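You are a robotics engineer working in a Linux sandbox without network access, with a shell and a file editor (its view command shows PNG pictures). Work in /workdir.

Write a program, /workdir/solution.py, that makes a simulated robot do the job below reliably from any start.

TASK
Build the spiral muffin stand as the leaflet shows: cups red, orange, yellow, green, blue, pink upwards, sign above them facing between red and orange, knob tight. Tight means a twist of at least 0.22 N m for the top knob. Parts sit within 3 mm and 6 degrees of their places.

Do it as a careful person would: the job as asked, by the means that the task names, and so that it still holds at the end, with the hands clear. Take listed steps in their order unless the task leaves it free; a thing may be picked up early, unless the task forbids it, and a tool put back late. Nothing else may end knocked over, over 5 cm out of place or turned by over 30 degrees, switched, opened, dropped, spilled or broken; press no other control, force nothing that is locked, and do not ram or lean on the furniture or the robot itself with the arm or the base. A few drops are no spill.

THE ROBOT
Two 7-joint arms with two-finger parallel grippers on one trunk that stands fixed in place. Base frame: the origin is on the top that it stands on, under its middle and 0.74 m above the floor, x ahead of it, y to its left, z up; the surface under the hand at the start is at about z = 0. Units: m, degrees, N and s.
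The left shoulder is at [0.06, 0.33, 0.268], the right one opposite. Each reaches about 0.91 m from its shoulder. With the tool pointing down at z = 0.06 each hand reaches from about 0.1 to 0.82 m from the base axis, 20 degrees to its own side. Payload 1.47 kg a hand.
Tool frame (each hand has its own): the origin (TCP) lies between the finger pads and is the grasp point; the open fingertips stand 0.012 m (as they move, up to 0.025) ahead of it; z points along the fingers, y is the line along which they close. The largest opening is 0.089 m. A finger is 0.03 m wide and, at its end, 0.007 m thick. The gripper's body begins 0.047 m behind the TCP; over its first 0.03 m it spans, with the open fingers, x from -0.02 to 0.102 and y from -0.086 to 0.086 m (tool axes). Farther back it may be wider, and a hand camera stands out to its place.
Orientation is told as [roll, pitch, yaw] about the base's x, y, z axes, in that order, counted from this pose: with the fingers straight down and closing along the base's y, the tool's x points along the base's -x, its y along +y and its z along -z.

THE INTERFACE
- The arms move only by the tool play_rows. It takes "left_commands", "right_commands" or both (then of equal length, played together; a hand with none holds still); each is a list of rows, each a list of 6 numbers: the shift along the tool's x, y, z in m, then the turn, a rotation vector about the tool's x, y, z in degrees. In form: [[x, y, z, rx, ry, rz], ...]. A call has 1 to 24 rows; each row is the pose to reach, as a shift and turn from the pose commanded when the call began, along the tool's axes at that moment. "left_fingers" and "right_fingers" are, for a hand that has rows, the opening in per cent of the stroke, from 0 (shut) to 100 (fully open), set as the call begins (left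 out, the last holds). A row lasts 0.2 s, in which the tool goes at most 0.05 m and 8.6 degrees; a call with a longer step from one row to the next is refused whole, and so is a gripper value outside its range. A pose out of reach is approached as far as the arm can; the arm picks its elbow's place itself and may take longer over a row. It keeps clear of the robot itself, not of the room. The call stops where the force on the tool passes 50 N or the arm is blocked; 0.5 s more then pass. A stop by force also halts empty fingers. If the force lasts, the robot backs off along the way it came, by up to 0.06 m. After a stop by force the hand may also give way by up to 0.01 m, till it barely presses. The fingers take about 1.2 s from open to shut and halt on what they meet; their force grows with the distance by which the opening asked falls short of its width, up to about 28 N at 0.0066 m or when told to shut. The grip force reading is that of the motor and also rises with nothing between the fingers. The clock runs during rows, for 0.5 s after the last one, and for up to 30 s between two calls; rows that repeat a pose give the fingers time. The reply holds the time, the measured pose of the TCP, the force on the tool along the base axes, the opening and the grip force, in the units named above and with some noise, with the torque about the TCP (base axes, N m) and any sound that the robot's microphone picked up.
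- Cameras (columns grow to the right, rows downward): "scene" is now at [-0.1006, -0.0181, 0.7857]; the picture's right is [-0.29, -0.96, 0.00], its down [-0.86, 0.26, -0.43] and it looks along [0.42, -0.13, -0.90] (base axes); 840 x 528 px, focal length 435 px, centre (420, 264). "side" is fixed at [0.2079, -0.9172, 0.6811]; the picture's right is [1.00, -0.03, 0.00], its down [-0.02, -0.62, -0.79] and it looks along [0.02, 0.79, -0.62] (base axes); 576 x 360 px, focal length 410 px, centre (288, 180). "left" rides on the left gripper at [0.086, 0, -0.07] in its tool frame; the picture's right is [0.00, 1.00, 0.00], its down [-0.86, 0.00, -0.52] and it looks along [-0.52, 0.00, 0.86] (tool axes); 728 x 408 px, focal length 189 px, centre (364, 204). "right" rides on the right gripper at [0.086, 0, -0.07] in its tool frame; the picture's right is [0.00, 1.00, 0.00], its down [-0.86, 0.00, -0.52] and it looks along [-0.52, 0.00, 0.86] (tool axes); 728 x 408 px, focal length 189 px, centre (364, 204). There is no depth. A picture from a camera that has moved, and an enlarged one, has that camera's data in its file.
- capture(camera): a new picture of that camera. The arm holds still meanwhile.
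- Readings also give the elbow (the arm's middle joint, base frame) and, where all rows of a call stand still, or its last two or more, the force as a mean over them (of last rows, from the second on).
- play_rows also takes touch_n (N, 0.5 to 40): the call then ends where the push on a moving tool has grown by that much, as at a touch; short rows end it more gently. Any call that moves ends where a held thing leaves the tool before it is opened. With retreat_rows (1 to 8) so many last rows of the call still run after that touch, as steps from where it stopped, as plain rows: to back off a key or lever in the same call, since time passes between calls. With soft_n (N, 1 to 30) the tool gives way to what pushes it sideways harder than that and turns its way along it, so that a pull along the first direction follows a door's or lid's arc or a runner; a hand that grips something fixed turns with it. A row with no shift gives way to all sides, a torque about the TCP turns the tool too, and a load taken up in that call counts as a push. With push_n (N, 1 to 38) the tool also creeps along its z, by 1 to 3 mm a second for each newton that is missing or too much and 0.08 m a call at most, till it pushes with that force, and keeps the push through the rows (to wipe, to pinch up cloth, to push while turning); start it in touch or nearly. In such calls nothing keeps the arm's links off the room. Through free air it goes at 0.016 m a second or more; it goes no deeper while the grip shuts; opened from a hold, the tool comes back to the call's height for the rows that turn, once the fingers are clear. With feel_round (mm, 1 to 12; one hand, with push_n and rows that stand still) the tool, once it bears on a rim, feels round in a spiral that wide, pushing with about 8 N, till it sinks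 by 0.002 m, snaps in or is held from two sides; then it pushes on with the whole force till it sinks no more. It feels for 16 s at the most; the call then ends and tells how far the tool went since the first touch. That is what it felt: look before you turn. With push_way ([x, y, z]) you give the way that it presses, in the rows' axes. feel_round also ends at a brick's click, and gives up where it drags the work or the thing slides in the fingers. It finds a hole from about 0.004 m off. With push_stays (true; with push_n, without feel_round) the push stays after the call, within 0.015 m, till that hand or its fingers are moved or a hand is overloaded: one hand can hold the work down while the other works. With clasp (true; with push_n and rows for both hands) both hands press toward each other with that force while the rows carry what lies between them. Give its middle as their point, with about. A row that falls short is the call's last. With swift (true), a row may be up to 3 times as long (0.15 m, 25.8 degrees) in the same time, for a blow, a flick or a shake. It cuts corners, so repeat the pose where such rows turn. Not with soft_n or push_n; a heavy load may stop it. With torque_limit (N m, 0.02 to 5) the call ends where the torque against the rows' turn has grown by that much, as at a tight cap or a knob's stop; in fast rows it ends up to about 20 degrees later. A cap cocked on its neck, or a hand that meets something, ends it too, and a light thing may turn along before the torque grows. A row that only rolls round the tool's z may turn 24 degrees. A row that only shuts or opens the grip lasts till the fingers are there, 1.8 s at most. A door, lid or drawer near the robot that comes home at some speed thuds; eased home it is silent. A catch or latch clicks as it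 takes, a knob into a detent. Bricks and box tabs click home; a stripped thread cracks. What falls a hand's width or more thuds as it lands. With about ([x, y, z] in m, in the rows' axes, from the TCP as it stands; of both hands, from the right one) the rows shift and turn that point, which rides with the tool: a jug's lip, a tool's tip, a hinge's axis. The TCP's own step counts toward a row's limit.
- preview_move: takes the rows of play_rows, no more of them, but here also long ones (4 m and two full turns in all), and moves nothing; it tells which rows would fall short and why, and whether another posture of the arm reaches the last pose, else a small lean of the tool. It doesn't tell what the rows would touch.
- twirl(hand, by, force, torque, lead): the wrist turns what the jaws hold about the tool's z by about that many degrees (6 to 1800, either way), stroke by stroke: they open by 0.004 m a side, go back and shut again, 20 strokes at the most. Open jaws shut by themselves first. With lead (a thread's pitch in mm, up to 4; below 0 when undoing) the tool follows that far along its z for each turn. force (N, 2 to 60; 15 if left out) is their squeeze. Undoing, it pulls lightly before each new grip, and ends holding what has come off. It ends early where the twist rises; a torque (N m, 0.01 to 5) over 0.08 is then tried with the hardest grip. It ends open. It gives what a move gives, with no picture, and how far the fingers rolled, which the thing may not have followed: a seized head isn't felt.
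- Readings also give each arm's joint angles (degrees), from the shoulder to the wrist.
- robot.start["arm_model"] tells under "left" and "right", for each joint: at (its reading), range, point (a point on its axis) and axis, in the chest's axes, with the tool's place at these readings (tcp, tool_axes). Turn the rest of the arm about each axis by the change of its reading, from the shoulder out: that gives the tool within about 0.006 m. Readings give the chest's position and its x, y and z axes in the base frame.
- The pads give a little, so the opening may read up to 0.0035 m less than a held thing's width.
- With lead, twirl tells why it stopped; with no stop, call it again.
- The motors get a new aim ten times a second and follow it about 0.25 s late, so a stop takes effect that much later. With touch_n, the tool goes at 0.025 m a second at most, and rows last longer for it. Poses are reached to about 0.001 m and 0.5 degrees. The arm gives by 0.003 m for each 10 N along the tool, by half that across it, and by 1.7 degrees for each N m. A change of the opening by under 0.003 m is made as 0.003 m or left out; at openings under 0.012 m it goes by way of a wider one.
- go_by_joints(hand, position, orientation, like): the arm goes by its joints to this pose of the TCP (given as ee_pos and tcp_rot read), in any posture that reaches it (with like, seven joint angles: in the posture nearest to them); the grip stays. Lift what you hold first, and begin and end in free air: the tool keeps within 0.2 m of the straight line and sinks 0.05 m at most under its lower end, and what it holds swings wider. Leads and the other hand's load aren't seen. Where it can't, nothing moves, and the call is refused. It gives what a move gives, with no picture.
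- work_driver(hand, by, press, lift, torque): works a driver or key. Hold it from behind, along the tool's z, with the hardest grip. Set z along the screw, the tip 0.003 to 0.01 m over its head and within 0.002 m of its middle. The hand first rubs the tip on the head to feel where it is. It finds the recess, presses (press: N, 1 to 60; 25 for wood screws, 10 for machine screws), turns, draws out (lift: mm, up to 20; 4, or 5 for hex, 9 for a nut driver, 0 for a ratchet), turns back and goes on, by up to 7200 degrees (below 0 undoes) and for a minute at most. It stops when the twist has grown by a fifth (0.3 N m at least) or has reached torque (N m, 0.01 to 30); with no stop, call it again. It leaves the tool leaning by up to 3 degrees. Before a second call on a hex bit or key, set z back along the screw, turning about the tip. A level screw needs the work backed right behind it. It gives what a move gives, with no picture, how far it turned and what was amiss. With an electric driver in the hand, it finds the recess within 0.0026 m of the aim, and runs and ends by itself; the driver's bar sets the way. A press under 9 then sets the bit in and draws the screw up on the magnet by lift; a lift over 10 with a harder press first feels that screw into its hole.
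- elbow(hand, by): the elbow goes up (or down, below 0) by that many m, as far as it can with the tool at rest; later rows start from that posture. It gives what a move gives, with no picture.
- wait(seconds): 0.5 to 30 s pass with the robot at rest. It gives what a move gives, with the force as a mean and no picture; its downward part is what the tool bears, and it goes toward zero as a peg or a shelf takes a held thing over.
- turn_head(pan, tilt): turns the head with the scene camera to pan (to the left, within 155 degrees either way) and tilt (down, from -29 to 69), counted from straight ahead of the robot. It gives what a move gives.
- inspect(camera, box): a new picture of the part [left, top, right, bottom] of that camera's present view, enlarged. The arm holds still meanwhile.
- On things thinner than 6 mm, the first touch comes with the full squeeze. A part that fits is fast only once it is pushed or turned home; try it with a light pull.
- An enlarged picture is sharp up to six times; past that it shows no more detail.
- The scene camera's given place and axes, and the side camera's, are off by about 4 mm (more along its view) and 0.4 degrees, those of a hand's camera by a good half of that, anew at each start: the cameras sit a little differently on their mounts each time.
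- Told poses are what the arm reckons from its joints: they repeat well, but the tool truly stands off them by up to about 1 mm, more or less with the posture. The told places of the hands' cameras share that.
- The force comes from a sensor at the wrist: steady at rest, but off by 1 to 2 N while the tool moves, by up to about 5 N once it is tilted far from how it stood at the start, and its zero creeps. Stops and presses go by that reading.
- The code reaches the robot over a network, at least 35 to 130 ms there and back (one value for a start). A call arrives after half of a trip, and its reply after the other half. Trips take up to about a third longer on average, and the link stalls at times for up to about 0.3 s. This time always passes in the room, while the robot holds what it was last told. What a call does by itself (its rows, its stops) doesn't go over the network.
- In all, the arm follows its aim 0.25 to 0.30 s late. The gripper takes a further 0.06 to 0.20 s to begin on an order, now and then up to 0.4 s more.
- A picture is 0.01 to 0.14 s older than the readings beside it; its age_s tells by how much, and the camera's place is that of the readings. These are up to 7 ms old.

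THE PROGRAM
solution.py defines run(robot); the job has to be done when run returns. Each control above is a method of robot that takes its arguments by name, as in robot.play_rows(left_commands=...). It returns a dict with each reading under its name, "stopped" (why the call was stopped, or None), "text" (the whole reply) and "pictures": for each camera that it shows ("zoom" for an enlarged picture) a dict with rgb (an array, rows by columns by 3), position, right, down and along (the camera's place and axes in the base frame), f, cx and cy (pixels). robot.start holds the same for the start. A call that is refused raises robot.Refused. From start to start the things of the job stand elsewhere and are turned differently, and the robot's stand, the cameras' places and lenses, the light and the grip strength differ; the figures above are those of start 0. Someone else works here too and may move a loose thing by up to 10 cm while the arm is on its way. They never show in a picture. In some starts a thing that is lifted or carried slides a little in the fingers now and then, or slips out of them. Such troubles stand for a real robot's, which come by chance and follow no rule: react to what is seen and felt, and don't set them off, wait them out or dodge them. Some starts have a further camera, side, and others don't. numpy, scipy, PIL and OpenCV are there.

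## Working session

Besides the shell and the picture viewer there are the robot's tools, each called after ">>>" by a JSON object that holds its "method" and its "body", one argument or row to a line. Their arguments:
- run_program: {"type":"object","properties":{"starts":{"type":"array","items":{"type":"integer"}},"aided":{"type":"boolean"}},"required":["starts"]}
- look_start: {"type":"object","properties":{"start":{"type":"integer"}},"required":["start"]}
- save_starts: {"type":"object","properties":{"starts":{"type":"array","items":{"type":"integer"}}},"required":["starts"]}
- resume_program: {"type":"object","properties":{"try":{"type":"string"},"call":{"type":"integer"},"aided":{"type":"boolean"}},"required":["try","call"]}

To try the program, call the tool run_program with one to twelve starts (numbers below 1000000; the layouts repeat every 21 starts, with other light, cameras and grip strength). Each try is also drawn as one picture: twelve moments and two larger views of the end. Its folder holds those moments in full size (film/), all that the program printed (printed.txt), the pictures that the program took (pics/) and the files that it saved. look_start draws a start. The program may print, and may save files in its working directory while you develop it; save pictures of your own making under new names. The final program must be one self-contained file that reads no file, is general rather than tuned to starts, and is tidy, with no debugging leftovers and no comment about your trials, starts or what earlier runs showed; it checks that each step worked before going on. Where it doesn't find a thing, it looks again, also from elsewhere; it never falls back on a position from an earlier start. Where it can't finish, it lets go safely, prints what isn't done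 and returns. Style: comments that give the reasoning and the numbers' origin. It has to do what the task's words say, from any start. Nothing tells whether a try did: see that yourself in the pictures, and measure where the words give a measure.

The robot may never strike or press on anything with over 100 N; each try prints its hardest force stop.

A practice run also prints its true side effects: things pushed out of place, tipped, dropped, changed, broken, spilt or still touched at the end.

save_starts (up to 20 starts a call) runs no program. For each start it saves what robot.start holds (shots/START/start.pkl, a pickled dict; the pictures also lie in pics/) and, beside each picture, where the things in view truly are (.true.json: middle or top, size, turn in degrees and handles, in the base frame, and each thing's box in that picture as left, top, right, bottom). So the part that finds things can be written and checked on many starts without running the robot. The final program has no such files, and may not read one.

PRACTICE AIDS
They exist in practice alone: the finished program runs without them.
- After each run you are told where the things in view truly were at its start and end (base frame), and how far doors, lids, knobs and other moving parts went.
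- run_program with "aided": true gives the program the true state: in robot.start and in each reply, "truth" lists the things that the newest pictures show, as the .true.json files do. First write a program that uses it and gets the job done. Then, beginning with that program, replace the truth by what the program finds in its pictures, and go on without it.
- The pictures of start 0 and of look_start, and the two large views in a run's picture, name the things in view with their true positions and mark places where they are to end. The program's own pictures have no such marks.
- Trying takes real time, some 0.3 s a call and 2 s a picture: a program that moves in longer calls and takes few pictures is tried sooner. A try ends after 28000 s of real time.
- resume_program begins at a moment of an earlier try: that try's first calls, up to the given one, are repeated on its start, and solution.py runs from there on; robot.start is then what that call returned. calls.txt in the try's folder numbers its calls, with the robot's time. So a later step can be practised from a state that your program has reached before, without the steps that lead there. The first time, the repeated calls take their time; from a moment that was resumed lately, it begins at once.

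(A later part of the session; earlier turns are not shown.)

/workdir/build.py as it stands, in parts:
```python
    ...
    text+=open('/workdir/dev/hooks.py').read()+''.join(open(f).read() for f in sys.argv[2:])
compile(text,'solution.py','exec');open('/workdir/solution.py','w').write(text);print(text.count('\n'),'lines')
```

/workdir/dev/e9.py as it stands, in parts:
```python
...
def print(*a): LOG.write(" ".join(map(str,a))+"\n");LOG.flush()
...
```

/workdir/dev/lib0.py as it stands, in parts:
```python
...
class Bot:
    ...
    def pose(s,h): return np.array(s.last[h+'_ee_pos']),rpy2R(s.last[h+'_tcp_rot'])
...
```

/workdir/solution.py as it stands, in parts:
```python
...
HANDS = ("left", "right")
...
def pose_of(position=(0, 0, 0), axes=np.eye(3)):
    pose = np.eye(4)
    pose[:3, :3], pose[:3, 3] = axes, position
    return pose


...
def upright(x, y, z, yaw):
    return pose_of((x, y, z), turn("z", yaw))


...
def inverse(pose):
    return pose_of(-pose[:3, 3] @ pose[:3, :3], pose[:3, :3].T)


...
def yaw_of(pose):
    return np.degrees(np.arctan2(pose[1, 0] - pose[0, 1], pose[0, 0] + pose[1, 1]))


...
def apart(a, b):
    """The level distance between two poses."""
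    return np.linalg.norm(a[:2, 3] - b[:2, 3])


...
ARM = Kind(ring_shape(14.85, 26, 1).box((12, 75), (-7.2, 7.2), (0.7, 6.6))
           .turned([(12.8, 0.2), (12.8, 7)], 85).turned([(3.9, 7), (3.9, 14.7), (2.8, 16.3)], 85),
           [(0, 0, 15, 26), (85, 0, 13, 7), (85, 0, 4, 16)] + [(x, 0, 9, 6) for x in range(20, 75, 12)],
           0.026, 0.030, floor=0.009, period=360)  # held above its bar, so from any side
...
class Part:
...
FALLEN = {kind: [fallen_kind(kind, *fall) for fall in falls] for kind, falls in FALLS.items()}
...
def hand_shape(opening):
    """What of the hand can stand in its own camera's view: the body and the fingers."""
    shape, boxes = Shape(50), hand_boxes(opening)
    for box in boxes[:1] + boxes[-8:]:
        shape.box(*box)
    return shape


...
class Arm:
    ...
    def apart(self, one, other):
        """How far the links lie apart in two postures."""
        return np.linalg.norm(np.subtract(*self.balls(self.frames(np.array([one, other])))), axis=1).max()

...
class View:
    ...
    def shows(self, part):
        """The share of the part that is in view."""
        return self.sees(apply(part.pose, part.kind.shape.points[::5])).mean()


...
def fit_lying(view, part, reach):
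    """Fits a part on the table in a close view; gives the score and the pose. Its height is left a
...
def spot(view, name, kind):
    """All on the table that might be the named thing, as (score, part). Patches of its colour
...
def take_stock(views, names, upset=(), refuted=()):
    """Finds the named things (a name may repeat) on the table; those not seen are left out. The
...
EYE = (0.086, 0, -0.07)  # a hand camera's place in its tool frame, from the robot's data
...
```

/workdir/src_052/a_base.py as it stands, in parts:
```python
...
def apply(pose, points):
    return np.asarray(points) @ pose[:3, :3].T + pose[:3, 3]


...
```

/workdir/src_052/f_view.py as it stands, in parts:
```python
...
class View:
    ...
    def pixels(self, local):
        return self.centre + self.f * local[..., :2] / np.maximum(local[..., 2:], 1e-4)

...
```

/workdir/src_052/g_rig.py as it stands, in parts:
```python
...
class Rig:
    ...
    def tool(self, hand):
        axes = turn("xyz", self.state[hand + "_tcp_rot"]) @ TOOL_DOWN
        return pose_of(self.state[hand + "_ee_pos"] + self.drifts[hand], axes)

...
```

View /workdir/runs/052_start306/film.png

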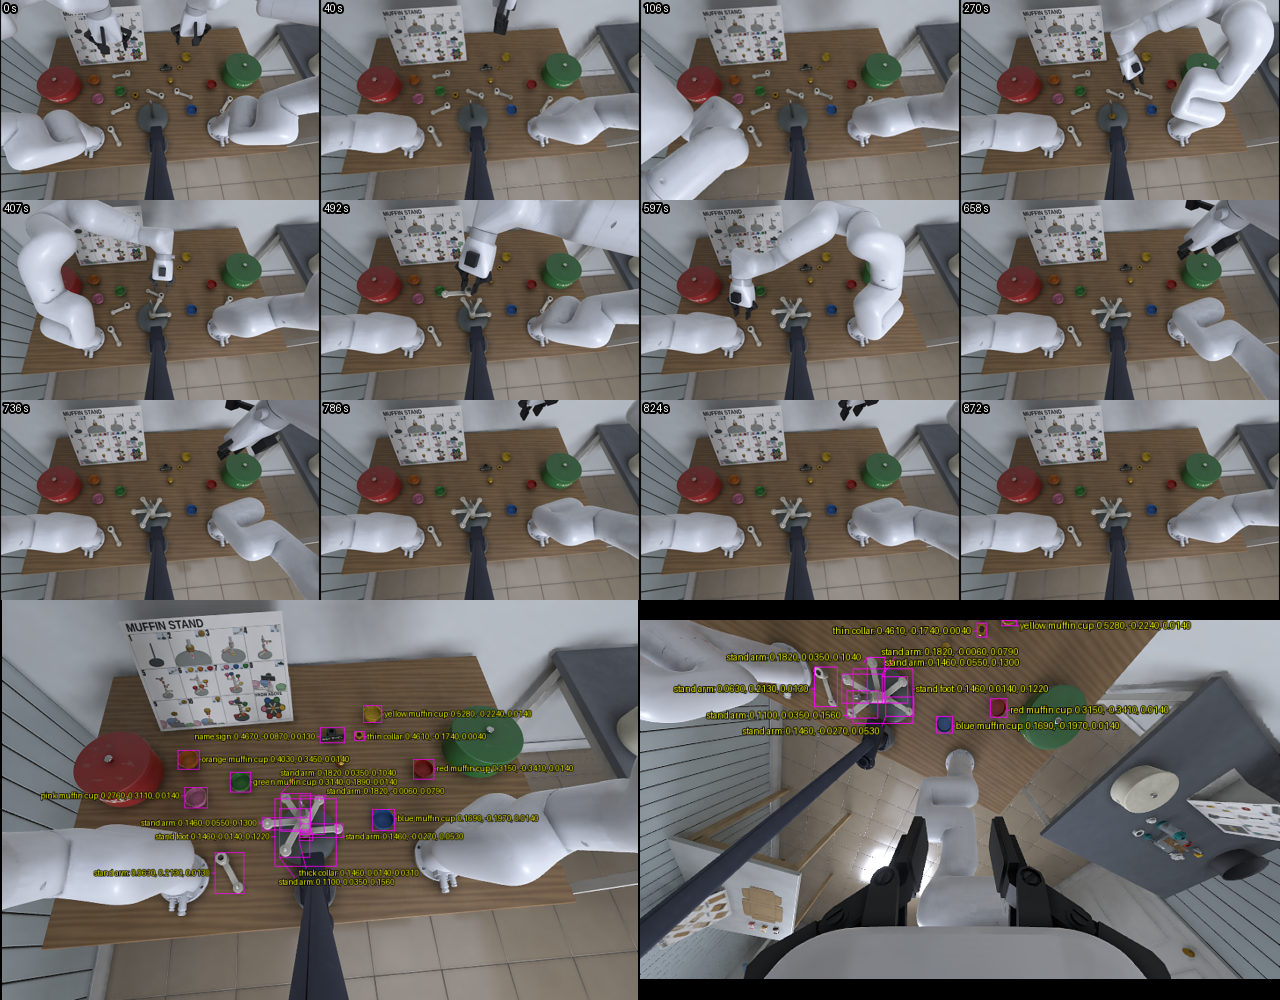

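```bash
cd /workdir; for s in 12 33 54 75 96 117 138 159 180 201 222 243; do for d in runs/*_start$s; do [ -f $d/log.txt ] && { echo == $d; grep -E "PLAN (arm|thick)|TROUBLE|stock" $d/log.txt | head -14 | cut -c1-190; }; done; done | tail -60; ls runs/052_start306/pics | wc -l; awk '{print $4}' runs/052_start306/calls.txt | sort | uniq -c
```

```text
== runs/021_start12
  28.6 #27 TROUBLE the stand has been moved
  45.5 #47 TROUBLE the views of the post do not agree
  62.5 #66 TROUBLE the views of the post do not agree
  79.2 #85 TROUBLE the views of the post do not agree
  96.2 #104 TROUBLE the views of the post do not agree
== runs/027_start12
  32.7 #32 TROUBLE the stand has been moved
  39.1 #39 TROUBLE the left camera can't get round the post
  40.5 #42 TROUBLE the left camera can't get round the post
  41.8 #45 TROUBLE the left camera can't get round the post
  43.0 #48 TROUBLE the left camera can't get round the post
  44.2 #51 TROUBLE the left camera can't get round the post
== runs/038_start54
 149.2 #89 stock 7 views; missing [] errors [] fallen []
 149.2 #89 PLAN thick collar left 1.503 <285.7 105.1 0.0 y40.0 l0.0> grasp [-0 -0.6157 -0.788]
 239.4 #134 PLAN arm right 1.619 <291.3 -132.8 0.0 y-117.5 l0.0> grasp [0.5332 -0.3078 -0.788]
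 307.5 #182 PLAN arm left 1.647 <270.0 -44.3 0.0 y59.9 l0.0> grasp [-0.5332 0.3078 -0.788]
 376.2 #231 PLAN arm right 1.712 <438.8 147.8 0.0 y96.6 l0.0> grasp [-0.5332 -0.3078 -0.788]
 445.5 #283 PLAN arm right 1.621 <224.5 149.5 0.0 y109.9 l0.0> grasp [0.3078 0.5332 -0.788]
 498.4 #324 PLAN arm right 2.804 <216.4 -425.7 0.0 y138.8 l0.0> grasp [-0.2106 0.5785 -0.788]
 508.8 #332 TROUBLE the arm is not where it was seen
 540.0 #350 stock 3 views; missing [] errors [] fallen []
 540.0 #350 PLAN arm left 3.018 <99.9 233.0 0.0 y-151.4 l0.0> grasp [0.2106 -0.5785 -0.788]
 609.0 #398 PLAN arm right 3.346 <243.1 -498.9 0.0 y139.4 l0.0> grasp [-0.1069 -0.6063 -0.788]
== runs/040_start75
  92.8 #91 stock 7 views; missing [] errors [] fallen []
  92.8 #91 PLAN thick collar left 1.433 <285.2 104.8 0.0 y40.1 l0.0> grasp [-0 -0.6157 -0.788]
 130.4 #99 TROUBLE the thick collar does not lie as it was seen
 142.7 #113 stock 2 views; missing [] errors [] fallen []
 142.7 #113 PLAN thick collar left 1.44 <358.5 99.5 0.0 y39.9 l0.0> grasp [0.1593 -0.5947 -0.788]
 232.2 #159 PLAN arm right 1.635 <291.8 -133.7 0.0 y-117.9 l0.0> grasp [0.5332 -0.3078 -0.788]
 255.2 #174 TROUBLE the arm slipped out of the fingers
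 278.5 #192 stock 3 views; missing [] errors [] fallen []
 278.5 #192 PLAN arm right 1.618 <292.4 -130.1 0.0 y-115.0 l0.0> grasp [0.5332 -0.3078 -0.788]
 365.0 #236 PLAN arm left 1.682 <269.6 -42.3 0.0 y60.1 l0.0> grasp [-0.5332 0.3078 -0.788]
 436.1 #285 PLAN arm right 1.702 <438.2 147.6 0.0 y96.6 l0.0> grasp [-0.5332 -0.3078 -0.788]
 463.0 #302 TROUBLE the right arm was stopped on its way: stopped (right hand): the held thing left the tool; the commanded pose is now the measured one
 486.4 #319 stock 3 views; missing [] errors [] fallen []
 486.4 #319 PLAN arm right 1.756 <446.2 140.3 0.0 y101.1 l0.0> grasp [-0.5332 -0.3078 -0.788]
== runs/048_start75
  57.4 #67 stock 2 views; missing [] errors [] fallen []
  57.4 #67 PLAN thick collar left 1.434 <285.3 105.3 0.0 y40.1 l0.0> grasp [-0 -0.6157 -0.788] back 0
 147.3 #112 PLAN arm right 1.635 <291.9 -134.6 0.0 y-117.7 l0.0> grasp [0.5332 -0.3078 -0.788] back 0
 216.2 #160 PLAN arm left 1.65 <438.0 147.4 0.0 y96.2 l0.0> grasp [-0.5332 0.3078 -0.788] back 0
 286.7 #209 PLAN arm left 1.507 <269.9 -44.0 0.0 y60.2 l0.0> grasp [-0.3078 0.5332 -0.788] back 0
 345.7 #253 PLAN arm right 1.647 <224.3 150.2 0.0 y109.7 l0.0> grasp [0.3078 0.5332 -0.788] back 0
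 376.0 #277 TROUBLE the arm has slid too far in the fingers
 404.5 #299 stock 2 views; missing [] errors [] fallen []
 404.5 #299 PLAN arm right 1.366 <442.4 -320.2 0.0 y122.7 l0.0> grasp [0.2106 0.5785 -0.788] back 0
 470.8 #342 PLAN arm right 2.722 <216.5 -423.6 0.0 y139.1 l0.0> grasp [-0.2106 0.5785 -0.788] back 0
 527.3 #386 PLAN arm right 2.289 <100.8 232.9 0.0 y-151.4 l0.0> grasp [0.3957 -0.4716 -0.788] back 0
 535.0 #397 TROUBLE the right arm found no free way
 551.1 #412 stock 2 views; missing [] errors [] fallen []
 551.1 #412 PLAN arm left 3.118 <99.3 233.9 0.0 y-151.6 l0.0> grasp [0.2106 -0.5785 -0.788] back 0
276
     65 capture
    152 go_by_joints
     69 inspect
    182 play_rows
     13 preview_move
```

```bash
cd /workdir; awk '$2>520 && $2<700' runs/052_start306/calls.txt | tr '\n' ';' | sed 's/ s / /g'; echo; ls runs/052_start306/pics | grep png | tr '\n' ' ' | cut -c1200-2400; sed -n 75,210p src/f_yfind.py
```

```text
320 520.6 play_rows;321 521.7 play_rows;322 522.7 play_rows;323 524.0 play_rows;324 525.7 play_rows;325 525.8 inspect;326 528.2 play_rows;327 532.9 play_rows;328 534.8 go_by_joints;329 536.7 go_by_joints;330 536.9 capture;331 537.3 preview_move;332 537.4 inspect;333 539.2 play_rows;334 539.4 inspect;335 542.3 play_rows;336 543.8 play_rows;337 545.3 play_rows;338 547.2 go_by_joints;339 548.8 go_by_joints;340 550.3 go_by_joints;341 551.8 go_by_joints;342 552.8 go_by_joints;343 553.0 capture;344 553.4 preview_move;345 554.7 play_rows;346 554.8 inspect;347 557.9 play_rows;348 558.1 inspect;349 560.0 play_rows;350 561.0 play_rows;351 563.9 play_rows;352 565.0 play_rows;353 566.0 play_rows;354 567.1 play_rows;355 568.2 play_rows;356 569.3 play_rows;357 570.3 play_rows;358 573.0 play_rows;359 575.0 play_rows;360 576.1 play_rows;361 577.2 play_rows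;362 578.3 play_rows;363 579.3 play_rows;364 580.4 play_rows;365 581.5 play_rows;366 582.5 play_rows;367 584.2 play_rows;368 585.9 play_rows;369 586.0 inspect;370 588.1 play_rows;371 592.2 play_rows;372 592.4 capture;373 594.9 go_by_joints;374 596.1 go_by_joints;375 597.2 capture;376 599.2 go_by_joints;377 601.5 go_by_joints;378 603.0 go_by_joints;379 604.6 go_by_joints;380 607.0 go_by_joints;381 607.1 capture;382 607.4 inspect;383 609.1 go_by_joints;384 610.8 go_by_joints;385 613.1 go_by_joints;386 614.8 go_by_joints;387 614.9 capture;388 615.3 inspect;389 623.3 go_by_joints;390 623.4 capture;391 623.8 inspect;392 638.1 play_rows;393 640.2 go_by_joints;394 642.2 go_by_joints;395 643.6 go_by_joints;396 645.1 go_by_joints;397 645.2 capture;398 645.6 preview_move;399 645.8 inspect;400 646.7 play_rows;401 647.8 play_rows;402 649.1 go_by_joints;403 651.1 go_by_joints;404 651.3 capture;405 651.7 inspect;406 653.4 go_by_joints;407 655.0 go_by_joints;408 656.6 go_by_joints;409 658.2 go_by_joints;410 658.4 capture;411 658.7 inspect;412 674.7 go_by_joints;413 674.8 capture;414 675.2 inspect;415 691.3 go_by_joints;416 693.7 go_by_joints;417 695.3 go_by_joints;418 695.4 capture;419 695.8 inspect;420 697.5 go_by_joints;421 699.1 go_by_joints;
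2_scene.png 354_zoom.png 356_zoom.png 365_scene.png 368_zoom.png 370_zoom.png 392_zoom.png 395_scene.png 405_scene.png 411_scene.png 412_zoom.png 417_scene.png 418_zoom.png 420_scene.png 421_zoom.png 427_scene.png 429_zoom.png 434_scene.png 435_zoom.png 440_scene.png 441_zoom.png 443_scene.png 444_zoom.png 448_scene.png 449_zoom.png 454_scene.png 455_zoom.png 460_scene.png 461_zoom.png 466_scene.png 467_zoom.png 469_scene.png 470_zoom.png 474_scene.png 475_zoom.png 480_scene.png 481_zoom.png 483_scene.png 484_zoom.png 488_scene.png 489_zoom.png 494_scene.png 495_zoom.png 497_scene.png 498_zoom.png 502_scene.png 503_zoom.png 508_scene.png 509_zoom.png 
def on_table(kind, shift, angle):
    """The play of a thing that stands flat."""
    return np.array([shift, shift, 0, 0, 0, angle if kind.period else 0])


def fit_lying(view, part, reach):
    """Fits a part on the table in a close view; gives the score and the pose. Its height is left a
    little free: a hand may stand 1.5 mm off its told height, which a slanting view makes into 3 mm."""
    kind = part.kind
    turns = np.arange(-30, 30, 4) if kind.period == 60 and reach > 0.005 else (-4, 0, 4) if kind.period else (0,)
    pose = search(view, kind.shape, [part.pose @ upright(0, 0, 0, angle) for angle in turns], reach, 0.001)[1]
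    pose = refine([view], kind.shape, pose, on_table(kind, 0.003, 5) + (0, 0, 0.001, 0, 0, 0))[0]
    return support(view, kind.shape, pose), pose


def paints_of(name):
    """The materials that a thing shows. Glare makes dark things look paler, and brass mirrors the red tin."""
    special = {"foot": ("grey", "cream", "black"), "arm": ("cream",), "sign": ("black", "grey")}
    return special.get(name, (name.split()[0],) if name.split()[0] in COLOURS else ("yellow", "orange", "red"))


RING = heading(np.arange(0, 360, 30.0))


@functools.cache
def probes_of(kind):
    """Points on a kind's top, or inside a fallen one, and points on the table 9 mm outside it."""
    tops = np.concatenate([RING * 0.7 * r + (x, y, h) for x, y, r, h in kind.bulk]) / 1000
    tops = tops[kind.shape.hides(tops * (1, 1, 0), 10 * UP)]  # the bulk is wider than a thin plate
    if kind.fallen:
        tops = apply(kind.fallen.pose, probes_of(kind.fallen.kind)[0] * (1, 1, 0.6))
    margin = np.concatenate([RING * (r + 9) + (x, y, 0) for x, y, r, _ in kind.bulk]) / 1000
    return tops, margin[gap_to(margin[:, None], Part("", kind, np.eye(4)).solids()).min(1) > 0.007]


def likeness(view, part):
    """How well a view bears out a part on the table: its edges lie on the picture's, it has its
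    colour, and bare table lies round it. True parts score 0.6 to 0.95."""
    kind, pose, (tops, margin) = part.kind, part.pose, probes_of(part.kind)
    margin = apply(pose, margin[~kind.shape.hides(margin, apply(inverse(pose), view.pose[:3, 3]))])
    bare = view.painted(["wood"], margin[view.sees(margin)])
    coloured = view.painted(paints_of(part.name), apply(pose, tops))
    shares = coloured.mean(), bare.sum() / (len(bare) + 1), view.shows(part)
    score = search(view, kind.shape, [pose], 0, 0.0015)[0] * np.prod(np.minimum(1, np.divide(shares, (0.6, 0.65, 0.8))))
    if kind in (THICK, THIN, KNOB, ARM):
        # A hole, a third darker than its rim or more, tells a collar from the knob and a hub from a peg.
        rings = view.project(apply(pose, np.multiply.outer((0.003, 0.0115), RING) + kind.height * UP))
        middle, rim = np.median(sample(view.colours, rings)[..., 0], 1)
        score *= 1 if (rim - middle > 0.2) == (kind is not KNOB) else 0.5
    return score


def spot(view, name, kind):
    """All on the table that might be the named thing, as (score, part). Patches of its colour
    propose places, and its edges settle them."""
    paints, cell, found = paints_of(name), 0.003, []
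    radius, (tops, margin) = kind.bulk[0][2] / 1000, probes_of(kind)
    grid = np.moveaxis(np.mgrid[-0.1:0.8:cell, -0.95:0.95:cell, 0:1], 0, -1)[:, :, 0]
    patch = np.float32(ndimage.binary_fill_holes(view.painted(paints, grid + 0.7 * kind.height * UP)))
    patch = cv2.GaussianBlur(patch, (0, 0), 0.6 * radius / cell)
    around = cv2.GaussianBlur(view.painted(["wood"], grid), (0, 0), (radius + 0.015) / cell)
    seeds = grid[(patch == ndimage.maximum_filter(patch, int(radius / cell))) & (patch > 0.3) & (around > 0.25)]
    turns = np.arange(0, kind.period or 1, 6.0 if kind.period > 60 else 20.0)
    shifts = (np.zeros(3), *(0.006 * RING[::2]))  # a patch's middle is not quite the thing's
    for seed in seeds[view.sees(seeds + kind.height * UP)]:
        poses = np.array([upright(*seed, yaw) for yaw in turns])
        shares = np.max([view.painted(paints, carry(poses, tops) + shift).mean(1)
                         * view.painted(["wood"], carry(poses, margin) + shift).mean(1) for shift in shifts], 0)
        if shares.max() > 0.2:
            score, pose = search(view, kind.shape, poses[shares > shares.max() - 0.2], 0.008 + 0.3 * radius, 0.0015)
            if score > 0.25:
                part = Part(name, kind, refine([view], kind.shape, pose, on_table(kind, 0.005, 10), 0.004)[0])
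                found.append((likeness(view, part), part))
    return found


def overlap(one, other):
    return gap_to(one.solids()[:, None, :3], other.solids()).min() < 0.002


def take_stock(views, names, upset=(), refuted=()):
    """Finds the named things (a name may repeat) on the table; those not seen are left out. The
    upset ones may have fallen over. All views that show a place vote on it, and the likeliest
    thing takes it. A sighting that a closer look has refuted comes later in line, and so does a
    fallen one: from above, an upright arm passes for an overturned one, with up to 0.1 more."""
    ranked, found, names = [], [], list(names)
    sought = [(name, KIT[name]) for name in sorted(set(names))]
    sought += [(name, fallen) for name, kind in sought if name in upset for fallen in FALLEN.get(kind, ())]
    for thing in sought:
        for view in views:
            if thing not in view.sightings:
                view.sightings[thing] = spot(view, *thing)
        sightings = [view.sightings[thing] for view in views]
        for score, part in itertools.chain(*sightings):
            votes = [max([vote for vote, other in seen if apart(other.pose, part.pose) < 0.015], default=0)
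                     for view, seen in zip(views, sightings) if view.shows(part) > 0.8]
            doubts = sum(apart(old.pose, part.pose) < 0.015 for old in refuted if old.kind.shape is part.kind.shape)
            if (score := np.mean(votes + [score])) > 0.45:
                ranked.append((score - 0.3 * doubts - 0.15 * bool(part.kind.fallen), part))
    ranked = [part for _, part in sorted(ranked, key=lambda pair: -pair[0])]
    for part in ranked:
        if part.name in names and not any(overlap(part, other) for other in found):
            part.rivals = tuple(other for other in ranked
                                if other.name == part.name and other.kind is not part.kind and overlap(part, other))
            found.append(part)
            names.remove(part.name)
    return found


def map_clutter(views, parts):
    """The heights of what is not known by its shape: wherever no view shows bare table, the leaflet
    may stand. A wall runs right behind the table; at its ends the arms may overhang it by 0.2 m."""
    grid = np.moveaxis(np.mgrid[:CELLS[0], :CELLS[1], :1], 0, -1)[:, :, 0] * CELL + CORNER + (CELL / 2, CELL / 2, 0)
    bare, seen = np.zeros((2,) + CELLS[:2], bool)
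    large = [(part.kind.shape, part.pose) for part in parts if part.kind in (TIN, FOOT)]
    for view in views:
        shown = view.sees(grid.reshape(-1, 3), large).reshape(seen.shape)
        bare |= ndimage.binary_opening(shown & (view.painted(["wood"], grid) > 0), np.ones((2, 2)))
        seen |= shown
    for part in parts:
        bare |= gap_to(grid[:, :, None], part.solids()).min(2) < 0.015
    x, y = grid[:, 0, 0], grid[0, :, 1]
    along = y[bare[(x > 0) & (x < 0.5)].sum(0) > 15]  # the table: rows and columns with 0.15 m of wood
    depth = x[bare[:, (y > along[0]) & (y < along[-1])].sum(1) > 15][-1]
    on_it = (x > 0)[:, None] & (y > along[0] + 0.03) & (y < along[-1] - 0.03)
    covered = ndimage.binary_opening(seen & ~bare & on_it, np.ones((5, 5)))
    covered = ndimage.binary_closing(covered, np.ones((7, 7)))  # some print looks like wood
    # The leaflet faces the robot and leans back, rising by 1.9 in 1. It is mapped steeper than that,
    # but from its second cell on, so that the fingers may take a part that has rolled up to it.
    behind = CELL * (ndimage.maximum_filter1d(covered.cumsum(0), 7, axis=1) - 1)
    heights = covered * np.minimum(2.5 * behind, TALLEST)
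    heights[x > depth] = heights[:, (y < along[0] - 0.2) | (y > along[-1] + 0.2)] = np.inf
    return heights
```

```bash
cd /workdir/runs/052_start306; grep -n "inspect" calls.txt | awk '{print $1,$2}' | tr '\n' ';' | cut -c600-; echo; python - <<'EOF'
import glob,json
for f in sorted(glob.glob('pics/*_zoom.json'))[-26:]:
    j=json.load(open(f)); print(f, j['position'], j['along'], j['f'])
EOF
```

```text
8;348:348 558.1;369:369 586.0;382:382 607.4;388:388 615.3;391:391 623.8;399:399 645.8;405:405 651.7;411:411 658.7;414:414 675.2;419:419 695.8;425:425 702.8;431:431 729.4;437:437 736.4;440:440 747.6;445:445 763.0;451:451 770.1;454:454 786.5;459:459 802.9;465:465 809.9;468:468 824.6;473:473 842.6;479:479 849.7;

pics/347_zoom.json [0.2482, -0.0488, 0.2054] [-0.8057, 0.477, -0.3513] 941.6
pics/354_zoom.json [0.2582, -0.3136, 0.0965] [-0.3378, -0.8707, -0.3575] 480.0
pics/356_zoom.json [0.2583, -0.3139, 0.0794] [-0.3366, -0.8709, -0.358] 588.7
pics/368_zoom.json [0.1663, 0.1305, 0.3378] [-0.1677, -0.9198, -0.3548] 447.3
pics/370_zoom.json [0.1657, 0.1304, 0.2981] [-0.1674, -0.9236, -0.3449] 508.4
pics/392_zoom.json [0.1657, 0.1302, 0.2323] [-0.167, -0.9207, -0.3528] 622.7
pics/412_zoom.json [0.2701, 0.2173, 0.5203] [-0.263, 0.0951, -0.9601] 335.7
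pics/418_zoom.json [0.2687, -0.2244, 0.5206] [-0.265, -0.0978, -0.9593] 335.7
pics/421_zoom.json [0.4485, -0.2051, 0.5203] [-0.2626, -0.0937, -0.9603] 338.5
pics/429_zoom.json [0.2002, 0.1658, 0.0962] [-0.7822, 0.5091, -0.3594] 327.2
pics/435_zoom.json [0.2702, 0.2171, 0.5193] [-0.2625, 0.095, -0.9603] 336.8
pics/441_zoom.json [0.2677, -0.2244, 0.5207] [-0.2595, -0.0961, -0.9609] 336.8
pics/444_zoom.json [0.4481, -0.2046, 0.5205] [-0.2597, -0.0961, -0.9609] 336.8
pics/449_zoom.json [0.27, 0.2179, 0.5197] [-0.2628, 0.0918, -0.9604] 335.7
pics/455_zoom.json [0.2681, -0.2238, 0.521] [-0.2587, -0.0975, -0.961] 336.8
pics/461_zoom.json [0.2695, 0.2173, 0.52] [-0.2581, 0.0948, -0.9615] 337.2
pics/467_zoom.json [0.2678, -0.224, 0.521] [-0.2612, -0.0967, -0.9605] 337.2
pics/470_zoom.json [0.4482, -0.2042, 0.5209] [-0.261, -0.0958, -0.9606] 337.2
pics/475_zoom.json [0.2694, 0.2177, 0.5197] [-0.2611, 0.0935, -0.9607] 335.7
pics/481_zoom.json [0.2681, -0.2243, 0.5205] [-0.2629, -0.0977, -0.9599] 336.8
pics/484_zoom.json [0.4485, -0.2041, 0.5204] [-0.2634, -0.0975, -0.9597] 336.8
pics/489_zoom.json [0.2698, 0.2175, 0.52] [-0.2617, 0.0935, -0.9606] 335.7
pics/495_zoom.json [0.2684, -0.225, 0.5199] [-0.2642, -0.0931, -0.96] 335.7
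pics/498_zoom.json [0.4475, -0.2047, 0.5204] [-0.2641, -0.0965, -0.9597] 335.7
pics/503_zoom.json [0.27, 0.2173, 0.5195] [-0.2649, 0.0941, -0.9597] 335.7
pics/509_zoom.json [0.2691, -0.2242, 0.5204] [-0.2633, -0.0944, -0.9601] 335.7
```

View /workdir/runs/052_start306/pics/429_zoom.png

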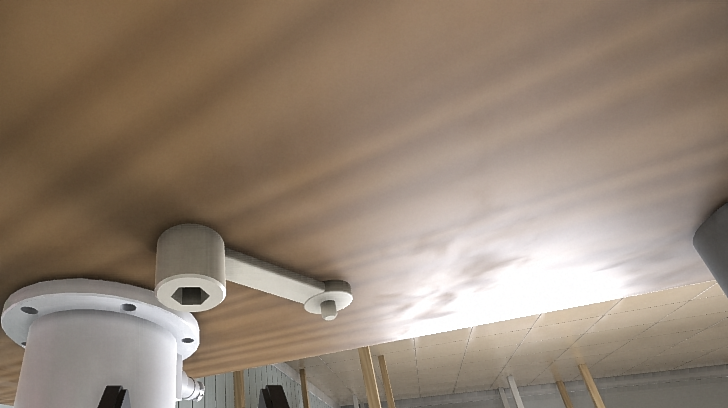

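View /workdir/runs/052_start306/pics/412_zoom.png

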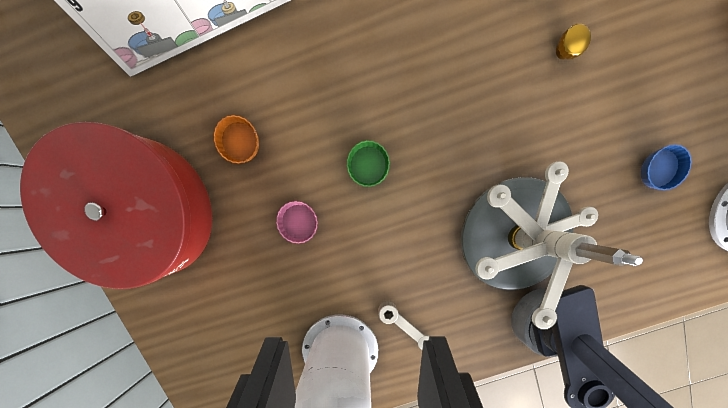

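```bash
cd /workdir; cat src/f_view.py; cat runs/052_start306/pics/412_zoom.json; ls runs/052_start306/pics | head -12 | tr '\n' ' '; grep -n -A22 "^def hand_shape" src/c_parts.py
```

```text
# ---------------------------------------------------------------------------------------------
# Pictures. Colours count as logarithms (lightness, red over green, yellow over blue) and against
# the table's wood, so that neither a camera's brightness nor its cast matters.
# ---------------------------------------------------------------------------------------------
MIX = np.float32([[1 / 3, 1 / 3, 1 / 3], [1, -1, 0], [0.5, 0.5, -1]])
TINTS = [  # medians of each material, some also under glare; brass counts as yellow
    ("wood", 0, 0, 0), ("cream", 0.55, -0.18, -0.29), ("grey", 0, -0.26, -0.39), ("black", -0.65, -0.27, -0.38),
    ("yellow", -0.1, 0.01, 0.55), ("yellow", -0.6, 0.17, 0.6), ("orange", -0.3, 0.36, 0.62),
    ("red", -0.2, 0.58, 0.04), ("red", 0, 0.36, -0.08), ("pink", 0.1, 0.28, -0.32),
    ("green", -0.3, -0.62, -0.15), ("green", 0, -0.47, -0.22), ("blue", 0, -0.45, -0.85)]
TINT_WEIGHTS = np.float32([0.35, 1.6, 1.0])  # shade changes lightness most, and red over green least


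def sample(image, pixels):
    """The image at a two-dimensional array of pixel positions."""
    return cv2.remap(image, pixels.astype(np.float32), None, cv2.INTER_LINEAR, borderMode=cv2.BORDER_REPLICATE)


class View:
    def __init__(self, picture, camera, mount=np.zeros(6), wood=None):
        self.camera, self.rgb = camera, picture["rgb"]
        self.smooth = cv2.GaussianBlur(self.rgb.astype(np.float32) + 10, (0, 0), 1.2)
        self.colours = cv2.transform(np.log(self.smooth), MIX)
        self.size = np.array(self.rgb.shape[1::-1])
        self.f, self.centre = picture["f"], np.array([picture["cx"], picture["cy"]]) - 0.5
        axes = np.c_[picture["right"], picture["down"], picture["along"]]
        self.told = pose_of(picture["position"], Rotation.from_matrix(axes).as_matrix())
        self.pose = self.told @ nudge(mount)
        self.blockers, self.balls = [], np.empty((0, 6))  # shapes with their poses; the robot's links
        self.tool, self.fields, self.sightings = None, {}, {}
        self.wood = self.find_wood() if wood is None else wood

    def from_tool(self):
        """A hand's view in its tool's frame, in which the fingers and their load stand still."""
        own = copy.copy(self)
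        own.pose, own.balls = inverse(self.tool) @ self.pose, self.balls[:0]
        own.blockers = [(shape, inverse(self.tool) @ pose) for shape, pose in self.blockers]
        return own

    def pixels(self, local):
        return self.centre + self.f * local[..., :2] / np.maximum(local[..., 2:], 1e-4)

    def project(self, points):
        return self.pixels(apply(inverse(self.pose), points))

    def scale(self, point):
        """Pixels to a metre at that point."""
        return self.f / max(apply(inverse(self.pose), point)[2], 0.02)

    def sees(self, points, blockers=()):
        pixels, eye = self.project(points), self.pose[:3, 3]
        seen = ((pixels > 3) & (pixels < self.size - 4)).all(1)
        for shape, pose in [*self.blockers, *blockers]:
            seen[seen] = ~shape.hides(apply(inverse(pose), points[seen]), apply(inverse(pose), eye))
        if len(self.balls):
            sight, centres = points[seen] - eye, self.balls[:, :3] - eye
            along, length = unit(sight) @ centres.T, np.linalg.norm(sight, axis=1, keepdims=True)
            crossed = (centres ** 2).sum(1) - along ** 2 < self.balls[:, 5] ** 2
            seen[seen] = ~(crossed & (along > 0) & (along < length)).any(1)
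        return seen

    def edges(self, shape, pose):
        """The shape's edge points in view (own frame), their pixels, and the edges' normals there."""
        points, tangents = shape.edges(apply(inverse(pose), self.pose[:3, 3]))
        seen = self.sees(apply(pose, points))
        points, tangents = points[seen], tangents[seen]
        pixels = self.project(apply(pose, points))
        along = unit(self.project(apply(pose, points + 1e-4 * tangents)) - pixels)
        return points, pixels, along[:, ::-1] * (-1, 1)

    def match(self, pixels, normals, reach):
        """Along each normal, within reach: the offset to the likeliest edge, and its steepness."""
        steps = np.arange(-reach - 2, reach + 3.0)
        across, aside = pixels[:, None] + steps[:, None] * normals[:, None], (normals[:, ::-1] * (2, -2))[:, None]
        profile = sum(sample(self.smooth, across + side * aside) for side in (-1, 0, 1))
        profile = profile / profile.mean(1, keepdims=True) @ MIX.T  # a logarithm would draw edges to their dark side
        slope = np.linalg.norm(profile[:, 2:] - profile[:, :-2], axis=2) / 2
        before, here, after, steps = slope[:, :-2], slope[:, 1:-1], slope[:, 2:], steps[2:-2]
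        worth = np.sqrt(here * (here >= before) * (here > after)) * np.exp(-0.7 * (steps / reach) ** 2)
        best = np.arange(len(worth)), worth.argmax(1)
        top = 0.5 * (before - after)[best] / np.minimum((before - 2 * here + after)[best], -1e-9)
        return steps[best[1]] + top.clip(-0.5, 0.5), here[best] * (worth[best] > 0)

    def field(self, shrink):
        """The picture's edges at a smaller size: for each pixel the cosine and sine of twice their
        direction, fading for slopes under 0.04 a pixel, which the wood's grain stays below."""
        if shrink not in self.fields:
            small = cv2.GaussianBlur(self.colours, (0, 0), 0.8 * shrink - 0.7)[::shrink, ::shrink]
            down, right = np.gradient(small, axis=(0, 1))
            twice = np.dstack([(right ** 2 - down ** 2).sum(2), 2 * (right * down).sum(2)])
            self.fields[shrink] = twice / ((right ** 2 + down ** 2).sum(2, keepdims=True) + 0.04 ** 2)
        return self.fields[shrink]

    def find_wood(self):
        """The colour of the table's middle, from what is brownish there."""
        grid = np.mgrid[0.1:0.5:0.01, -0.6:0.6:0.01, 0:1].reshape(3, -1).T
        colours = sample(self.colours, self.project(grid[self.sees(grid)])[None])[0]
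        return np.median(colours[(np.abs(colours[:, 1:] - (0.21, 0.42)) < (0.14, 0.25)).all(1)], 0)

    def tints(self):
        """Each pixel's material. The wood's sheen and shade are followed across the picture."""
        known = np.float32([tint[1:] for tint in TINTS])
        colours = self.colours - self.wood
        for _ in range(2):
            bare = np.exp(-(((colours * TINT_WEIGHTS)[::8, ::8] / 0.14) ** 2).sum(2, keepdims=True))
            drift = cv2.GaussianBlur(np.dstack([colours[::8, ::8] * bare, bare]), (0, 0), 5)
            colours = colours - cv2.resize(drift[..., :3] / (drift[..., 3:] + 0.03), tuple(self.size))
        nearest = (colours @ (known * TINT_WEIGHTS ** 2).T - ((known * TINT_WEIGHTS) ** 2).sum(1) / 2).argmax(2)
        return nearest.astype(np.uint8)

    def painted(self, paints, points):
        """For each point: 1 where the picture shows one of these materials."""
        table = np.float32([tint[0] in paints for tint in TINTS])
        pixels = self.project(points).round().astype(int)
        inside = ((pixels >= 0) & (pixels < self.size)).all(-1)
        columns, rows = np.moveaxis(pixels.clip(0, self.size - 1), -1, 0)
        return table[self.tints[rows, columns]] * inside

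    def shows(self, part):
        """The share of the part that is in view."""
        return self.sees(apply(part.pose, part.kind.shape.points[::5])).mean()
{"position": [0.2701, 0.2173, 0.5203], "right": [-0.3382, -0.9411, -0.0006], "down": [-0.9036, 0.3245, 0.2796], "along": [-0.263, 0.0951, -0.9601], "f": 335.7, "cx": 364.0, "cy": 303.3, "age_s": 0.113}000_left.json 000_left.png 000_right.json 000_right.png 000_scene.json 000_scene.png 000_side.json 000_side.png 003_left.json 003_left.png 004_right.json 004_right.png 149:def hand_shape(opening):
150-    """What of the hand can stand in its own camera's view: the body and the fingers."""
151-    shape, boxes = Shape(50), hand_boxes(opening)
152-    for box in boxes[:1] + boxes[-8:]:
153-        shape.box(*box)
154-    return shape
155-
156-
157-@functools.cache
158-def hand_balls(opening):
159-    """The hand as balls (x, y, z, radius) that fill its boxes and bulge a little towards the edges."""
160-    balls = []
161-    for box in np.array(hand_boxes(opening)):
162-        radius = np.diff(box).min() / 2
163-        steps = [np.linspace(low + radius, high - radius, int(np.ceil((high - low) / radius / 1.4 - 0.5)))
164-                 for low, high in box]
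165-        balls += [(*centre, radius + min(0.2 * radius, 3)) for centre in itertools.product(*steps)]
166-    return np.array(balls) / 1000
167-
168-
169-def tool_axes(azimuth, tilt):
170-    """The fingers lean by tilt towards azimuth, with the camera behind them."""
171-    return turn("z", azimuth) @ turn("y", -tilt) @ TOOL_DOWN
```

```bash
cd /workdir; cat > dev/k2.py <<'EOF'
import runpy, json, sys, numpy as np
from PIL import Image
G = runpy.run_path('/workdir/solution.py'); globals().update(G)
D='/workdir/runs/052_start306/pics/'
def pic(n):
    j=json.load(open(D+n+'.json')); j={k:(np.array(v) if isinstance(v,list) else v) for k,v in j.items()}; j['rgb']=np.array(Image.open(D+n+'.png').convert('RGB')); return j
wood={h:View(pic('000_'+h),h).wood for h in HANDS}
def view(n,h,opening):
    v=View(pic(n),h,wood=wood[h]); 
    eye=pose_of(EYE,np.c_[(0,1,0),(-0.857,0,-0.515),(-0.515,0,0.857)])
    v.tool=v.told@inverse(eye); v.blockers=[(hand_shape(opening),v.tool)]; return v
true=upright(0.0998,0.2335,0,-151.4)
for names in (('412_zoom','418_zoom','421_zoom'),('435_zoom','441_zoom','444_zoom'),('449_zoom','455_zoom')):
    V=[view(n,h,0.05) for n,h in zip(names,('left','right','right'))]
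    for n,v in zip(names,V):
        for kind in (ARM,*FALLEN[ARM]):
            for s,p in spot(v,'arm',kind):
                if apart(p.pose,true)<0.15: print(n, 'fallen%d'%FALLEN[ARM].index(kind) if kind.fallen else 'up', round(float(s),2), (p.pose[:2,3]*1000).round(1), round(yaw_of(p.pose),1), 'shows',round(v.shows(p),2))
        print(n,'true shows',round(v.shows(Part('arm',ARM,true)),2))
    for upset in ((),('arm',)):
        print('  stock',upset,[(p.kind.fallen is not None and bool(p.kind.fallen),(p.pose[:2,3]*1000).round(1),round(yaw_of(p.pose),1)) for p in take_stock(V,['arm'],upset)])
v=view('429_zoom','right',0.046); print(fit_lying(v,Part('arm',ARM,true),0.012))
EOF
python dev/k2.py
```

```text
412_zoom up 0.63 [104.  236.4] -151.4 shows 1.0
412_zoom fallen0 0.09 [ 93.3 231.9] 119.8 shows 0.99
412_zoom fallen1 0.37 [100.9 235.5] -62.3 shows 0.97
412_zoom fallen2 0.28 [ 42.3 202.3] -155.2 shows 1.0
412_zoom fallen2 0.61 [100.6 236.1] 33.9 shows 0.96
412_zoom true shows 1.0
418_zoom up 0.13 [  2.5 150.8] -25.7 shows 1.0
418_zoom up 0.12 [ 39.9 181.6] 47.6 shows 1.0
418_zoom up 0.62 [ 99.4 230.3] -151.3 shows 1.0
418_zoom up 0.13 [114.8 177.2] -90.4 shows 1.0
418_zoom fallen0 0.21 [  6.  150.9] -120.2 shows 1.0
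418_zoom fallen0 0.2 [ 36.9 171.6] -52.7 shows 1.0
418_zoom fallen0 0.25 [100.  233.3] -160.0 shows 1.0
418_zoom fallen0 0.16 [112.5  90.7] 2.5 shows 1.0
418_zoom fallen0 0.19 [112.2 179.2] 13.2 shows 0.92
418_zoom fallen1 0.2 [ 27.  141.6] 41.3 shows 1.0
418_zoom fallen1 0.21 [ 35.  171.7] 119.9 shows 1.0
418_zoom fallen1 0.26 [ 99.3 228.1] -4.7 shows 1.0
418_zoom fallen1 0.2 [115.8 176.7] -10.5 shows 1.0
418_zoom fallen2 0.2 [  9.1 139.4] 155.7 shows 1.0
418_zoom fallen2 0.3 [ 35.8 171.6] -143.1 shows 1.0
418_zoom fallen2 0.43 [ 99.8 228.6] 98.5 shows 1.0
418_zoom fallen2 0.28 [117.2 175.2] 90.4 shows 1.0
418_zoom true shows 1.0
421_zoom up 0.09 [ 78.2 257.4] 154.0 shows 0.49
421_zoom up 0.62 [ 99.7 230.1] -151.6 shows 1.0
421_zoom fallen0 0.09 [ 77.6 178.1] -167.1 shows 1.0
421_zoom fallen0 0.36 [101.8 228.5] 131.2 shows 1.0
421_zoom fallen1 0.14 [ 67.6 177.4] 4.2 shows 1.0
421_zoom fallen1 0.46 [100.6 229.4] -66.1 shows 1.0
421_zoom fallen2 0.29 [ 74.6 171.7] 86.0 shows 1.0
421_zoom fallen2 0.24 [ 84.6 247.3] -24.4 shows 0.57
421_zoom fallen2 0.46 [101.7 228.9] 34.9 shows 1.0
421_zoom true shows 1.0
  stock () [(False, array([104. , 236.4]), np.float64(-151.4))]
  stock ('arm',) [(False, array([104. , 236.4]), np.float64(-151.4))]
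435_zoom up 0.63 [104.3 236.6] -151.3 shows 1.0
435_zoom fallen0 0.09 [ 93.3 232. ] 119.6 shows 0.99
435_zoom fallen1 0.38 [101.4 235.9] -62.0 shows 0.97
435_zoom fallen2 0.57 [107.9 236.9] 29.9 shows 1.0
435_zoom true shows 1.0
441_zoom up 0.15 [  6.1 148.4] -20.2 shows 1.0
441_zoom up 0.08 [ 36.  172.9] 34.9 shows 1.0
441_zoom up 0.63 [ 99.4 230.5] -151.3 shows 1.0
441_zoom up 0.15 [115.1 177.8] -90.6 shows 1.0
441_zoom fallen0 0.17 [ 74.3 150.8] -157.4 shows 1.0
441_zoom fallen1 0.12 [ 76.7 153.4] 30.0 shows 1.0
441_zoom fallen2 0.24 [ 89.8 158. ] -95.0 shows 1.0
441_zoom fallen2 0.24 [ 89.8 158. ] -95.0 shows 1.0
441_zoom true shows 1.0
444_zoom up 0.17 [ 72.8 170.8] -100.2 shows 1.0
444_zoom up 0.61 [ 99.8 230.1] -151.6 shows 1.0
444_zoom fallen0 0.32 [102.6 227.9] 130.8 shows 1.0
444_zoom fallen1 0.09 [ 67.2 176.6] 6.8 shows 1.0
444_zoom fallen1 0.35 [ 94.3 239.8] -52.3 shows 1.0
444_zoom fallen1 0.44 [ 97.9 229.5] -65.6 shows 1.0
444_zoom fallen2 0.31 [ 74.2 172.5] 86.2 shows 1.0
444_zoom fallen2 0.23 [ 84.8 247.4] -24.1 shows 0.58
444_zoom fallen2 0.4 [100.9 228.6] 29.4 shows 1.0
444_zoom true shows 1.0
  stock () [(False, array([104.3, 236.6]), np.float64(-151.3))]
  stock ('arm',) [(False, array([104.3, 236.6]), np.float64(-151.3))]
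449_zoom up 0.62 [103.8 236.6] -151.2 shows 1.0
449_zoom fallen0 0.11 [ 49.3 199.2] -58.8 shows 1.0
449_zoom fallen0 0.1 [ 92.9 232.1] 120.3 shows 0.99
449_zoom fallen1 0.37 [100.9 235.7] -62.1 shows 0.97
449_zoom fallen2 0.29 [ 42.4 202.2] -155.1 shows 1.0
449_zoom fallen2 0.56 [108.3 236.6] 29.2 shows 1.0
449_zoom true shows 1.0
455_zoom up 0.15 [  5.9 148.6] -20.2 shows 1.0
455_zoom up 0.12 [ 36.1 176.4] 48.6 shows 1.0
455_zoom up 0.62 [ 99.4 230.8] -151.3 shows 1.0
455_zoom up 0.13 [115.1 177.9] -90.7 shows 1.0
455_zoom fallen0 0.2 [  6.9 150.8] -120.3 shows 1.0
455_zoom fallen0 0.22 [ 38.1 173.3] -52.9 shows 1.0
455_zoom fallen0 0.24 [102.9 227.3] -160.1 shows 1.0
455_zoom fallen0 0.15 [111.4  90. ] 1.6 shows 1.0
455_zoom fallen0 0.22 [113.2 179.3] 11.6 shows 0.91
455_zoom fallen1 0.21 [  2.4 148.8] 46.2 shows 1.0
455_zoom fallen1 0.31 [100.1 233.6] -6.0 shows 1.0
455_zoom fallen1 0.2 [115.9 177.9] -9.7 shows 1.0
455_zoom fallen2 0.31 [  9.1 147.2] 156.4 shows 1.0
455_zoom fallen2 0.26 [ 52.8 185.9] -149.7 shows 1.0
455_zoom fallen2 0.43 [ 99.9 229.1] 98.6 shows 1.0
455_zoom fallen2 0.28 [117.5 175.3] 90.1 shows 1.0
455_zoom true shows 1.0
  stock () [(False, array([ 99.4, 230.8]), np.float64(-151.3))]
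  stock ('arm',) [(False, array([ 99.4, 230.8]), np.float64(-151.3))]
(np.float64(0.8988235294117647), array([[-0.8756631 ,  0.48292249,  0.        ,  0.10256155],
       [-0.48292249, -0.8756631 ,  0.        ,  0.23541068],
       [ 0.        ,  0.        ,  1.        , -0.00135077],
       [ 0.        ,  0.        ,  0.        ,  1.        ]]))
```

```bash
cd /workdir; cat > dev/k3.py <<'EOF'
exec(open('/workdir/dev/k2.py').read().split("for names in")[0])
p=pic('429_zoom'); l=pic('000_right'); print({k:v for k,v in p.items() if k!='rgb'}); print(l['f'],l['cx'], pic('000_left')['f'])
for h in HANDS:
    lens=View(pic('000_'+h),h); z=p['f']/lens.f; print(h,'box', 364-p['cx']/z, 204-p['cy']/z, 364+(728-p['cx'])/z, 204+(408-p['cy'])/z)
v=view('429_zoom','right',0.046); print('tool', v.tool.round(3))
def box(points,margin):
    local=apply(inverse(v.told),points); border=margin*lens.f*np.linalg.norm(local,axis=1,keepdims=True)/local[:,2:]**2
    low,high=(lens.pixels(local)-border).min(0),(lens.pixels(local)+border).max(0)
    half=np.clip(max((high-low)/lens.size),1/6,1)*lens.size/2; middle=((low+high)/2).clip(half,lens.size-half); return np.r_[middle-half,middle+half].round()
for yaw in range(-180,180,10): print(yaw, box(apply(upright(0.102,0.235,0,yaw),ARM.shape.points),0.02))
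EOF
python dev/k3.py
```

```text
{'position': array([0.2002, 0.1658, 0.0962]), 'right': array([-0.5459, -0.8378,  0.0013]), 'down': array([-0.3004,  0.1973,  0.9332]), 'along': array([-0.7822,  0.5091, -0.3594]), 'f': 327.2, 'cx': 202.4, 'cy': 352.7, 'age_s': 0.097}
189.2 364.0 189.2
left box 246.9643031784841 0.054889975550139525 667.9227383863081 235.97665036674817
right box 246.9643031784841 0.054889975550139525 667.9227383863081 235.97665036674817
tool [[ 0.66  -0.546 -0.516  0.107]
 [-0.431 -0.838  0.335  0.226]
 [-0.615  0.001 -0.789  0.094]
 [ 0.     0.     0.     1.   ]]
-180 [265. 100. 475. 218.]
-170 [274. 100. 480. 215.]
-160 [284. 100. 485. 212.]
-150 [296. 100. 490. 209.]
-140 [305. 100. 496. 207.]
-130 [308.  97. 511. 210.]
-120 [308.  87. 529. 211.]
-110 [302.  67. 552. 207.]
-100 [285.  38. 586. 207.]
-90 [261.   3. 625. 207.]
-80 [230.   0. 666. 244.]
-70 [192.   0. 708. 289.]
-60 [131.   0. 728. 334.]
-50 [ 61.   0. 728. 374.]
-40 [ 16.   0. 728. 399.]
-30 [  0.   0. 721. 404.]
-20 [  0.   0. 691. 387.]
-10 [  0.   0. 630. 353.]
0 [  0.   0. 552. 310.]
10 [ 23.   0. 494. 264.]
20 [ 67.   0. 461. 221.]
30 [109.  24. 436. 207.]
40 [147.  55. 417. 207.]
50 [177.  80. 406. 208.]
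60 [196.  95. 406. 212.]
70 [215. 100. 406. 207.]
80 [223. 100. 416. 208.]
90 [228. 100. 428. 212.]
100 [234. 100. 438. 215.]
110 [239. 100. 448. 217.]
120 [245. 100. 457. 219.]
130 [250. 100. 464. 220.]
140 [250. 100. 465. 221.]
150 [249. 100. 465. 221.]
160 [250. 100. 464. 220.]
170 [257. 100. 469. 219.]
```

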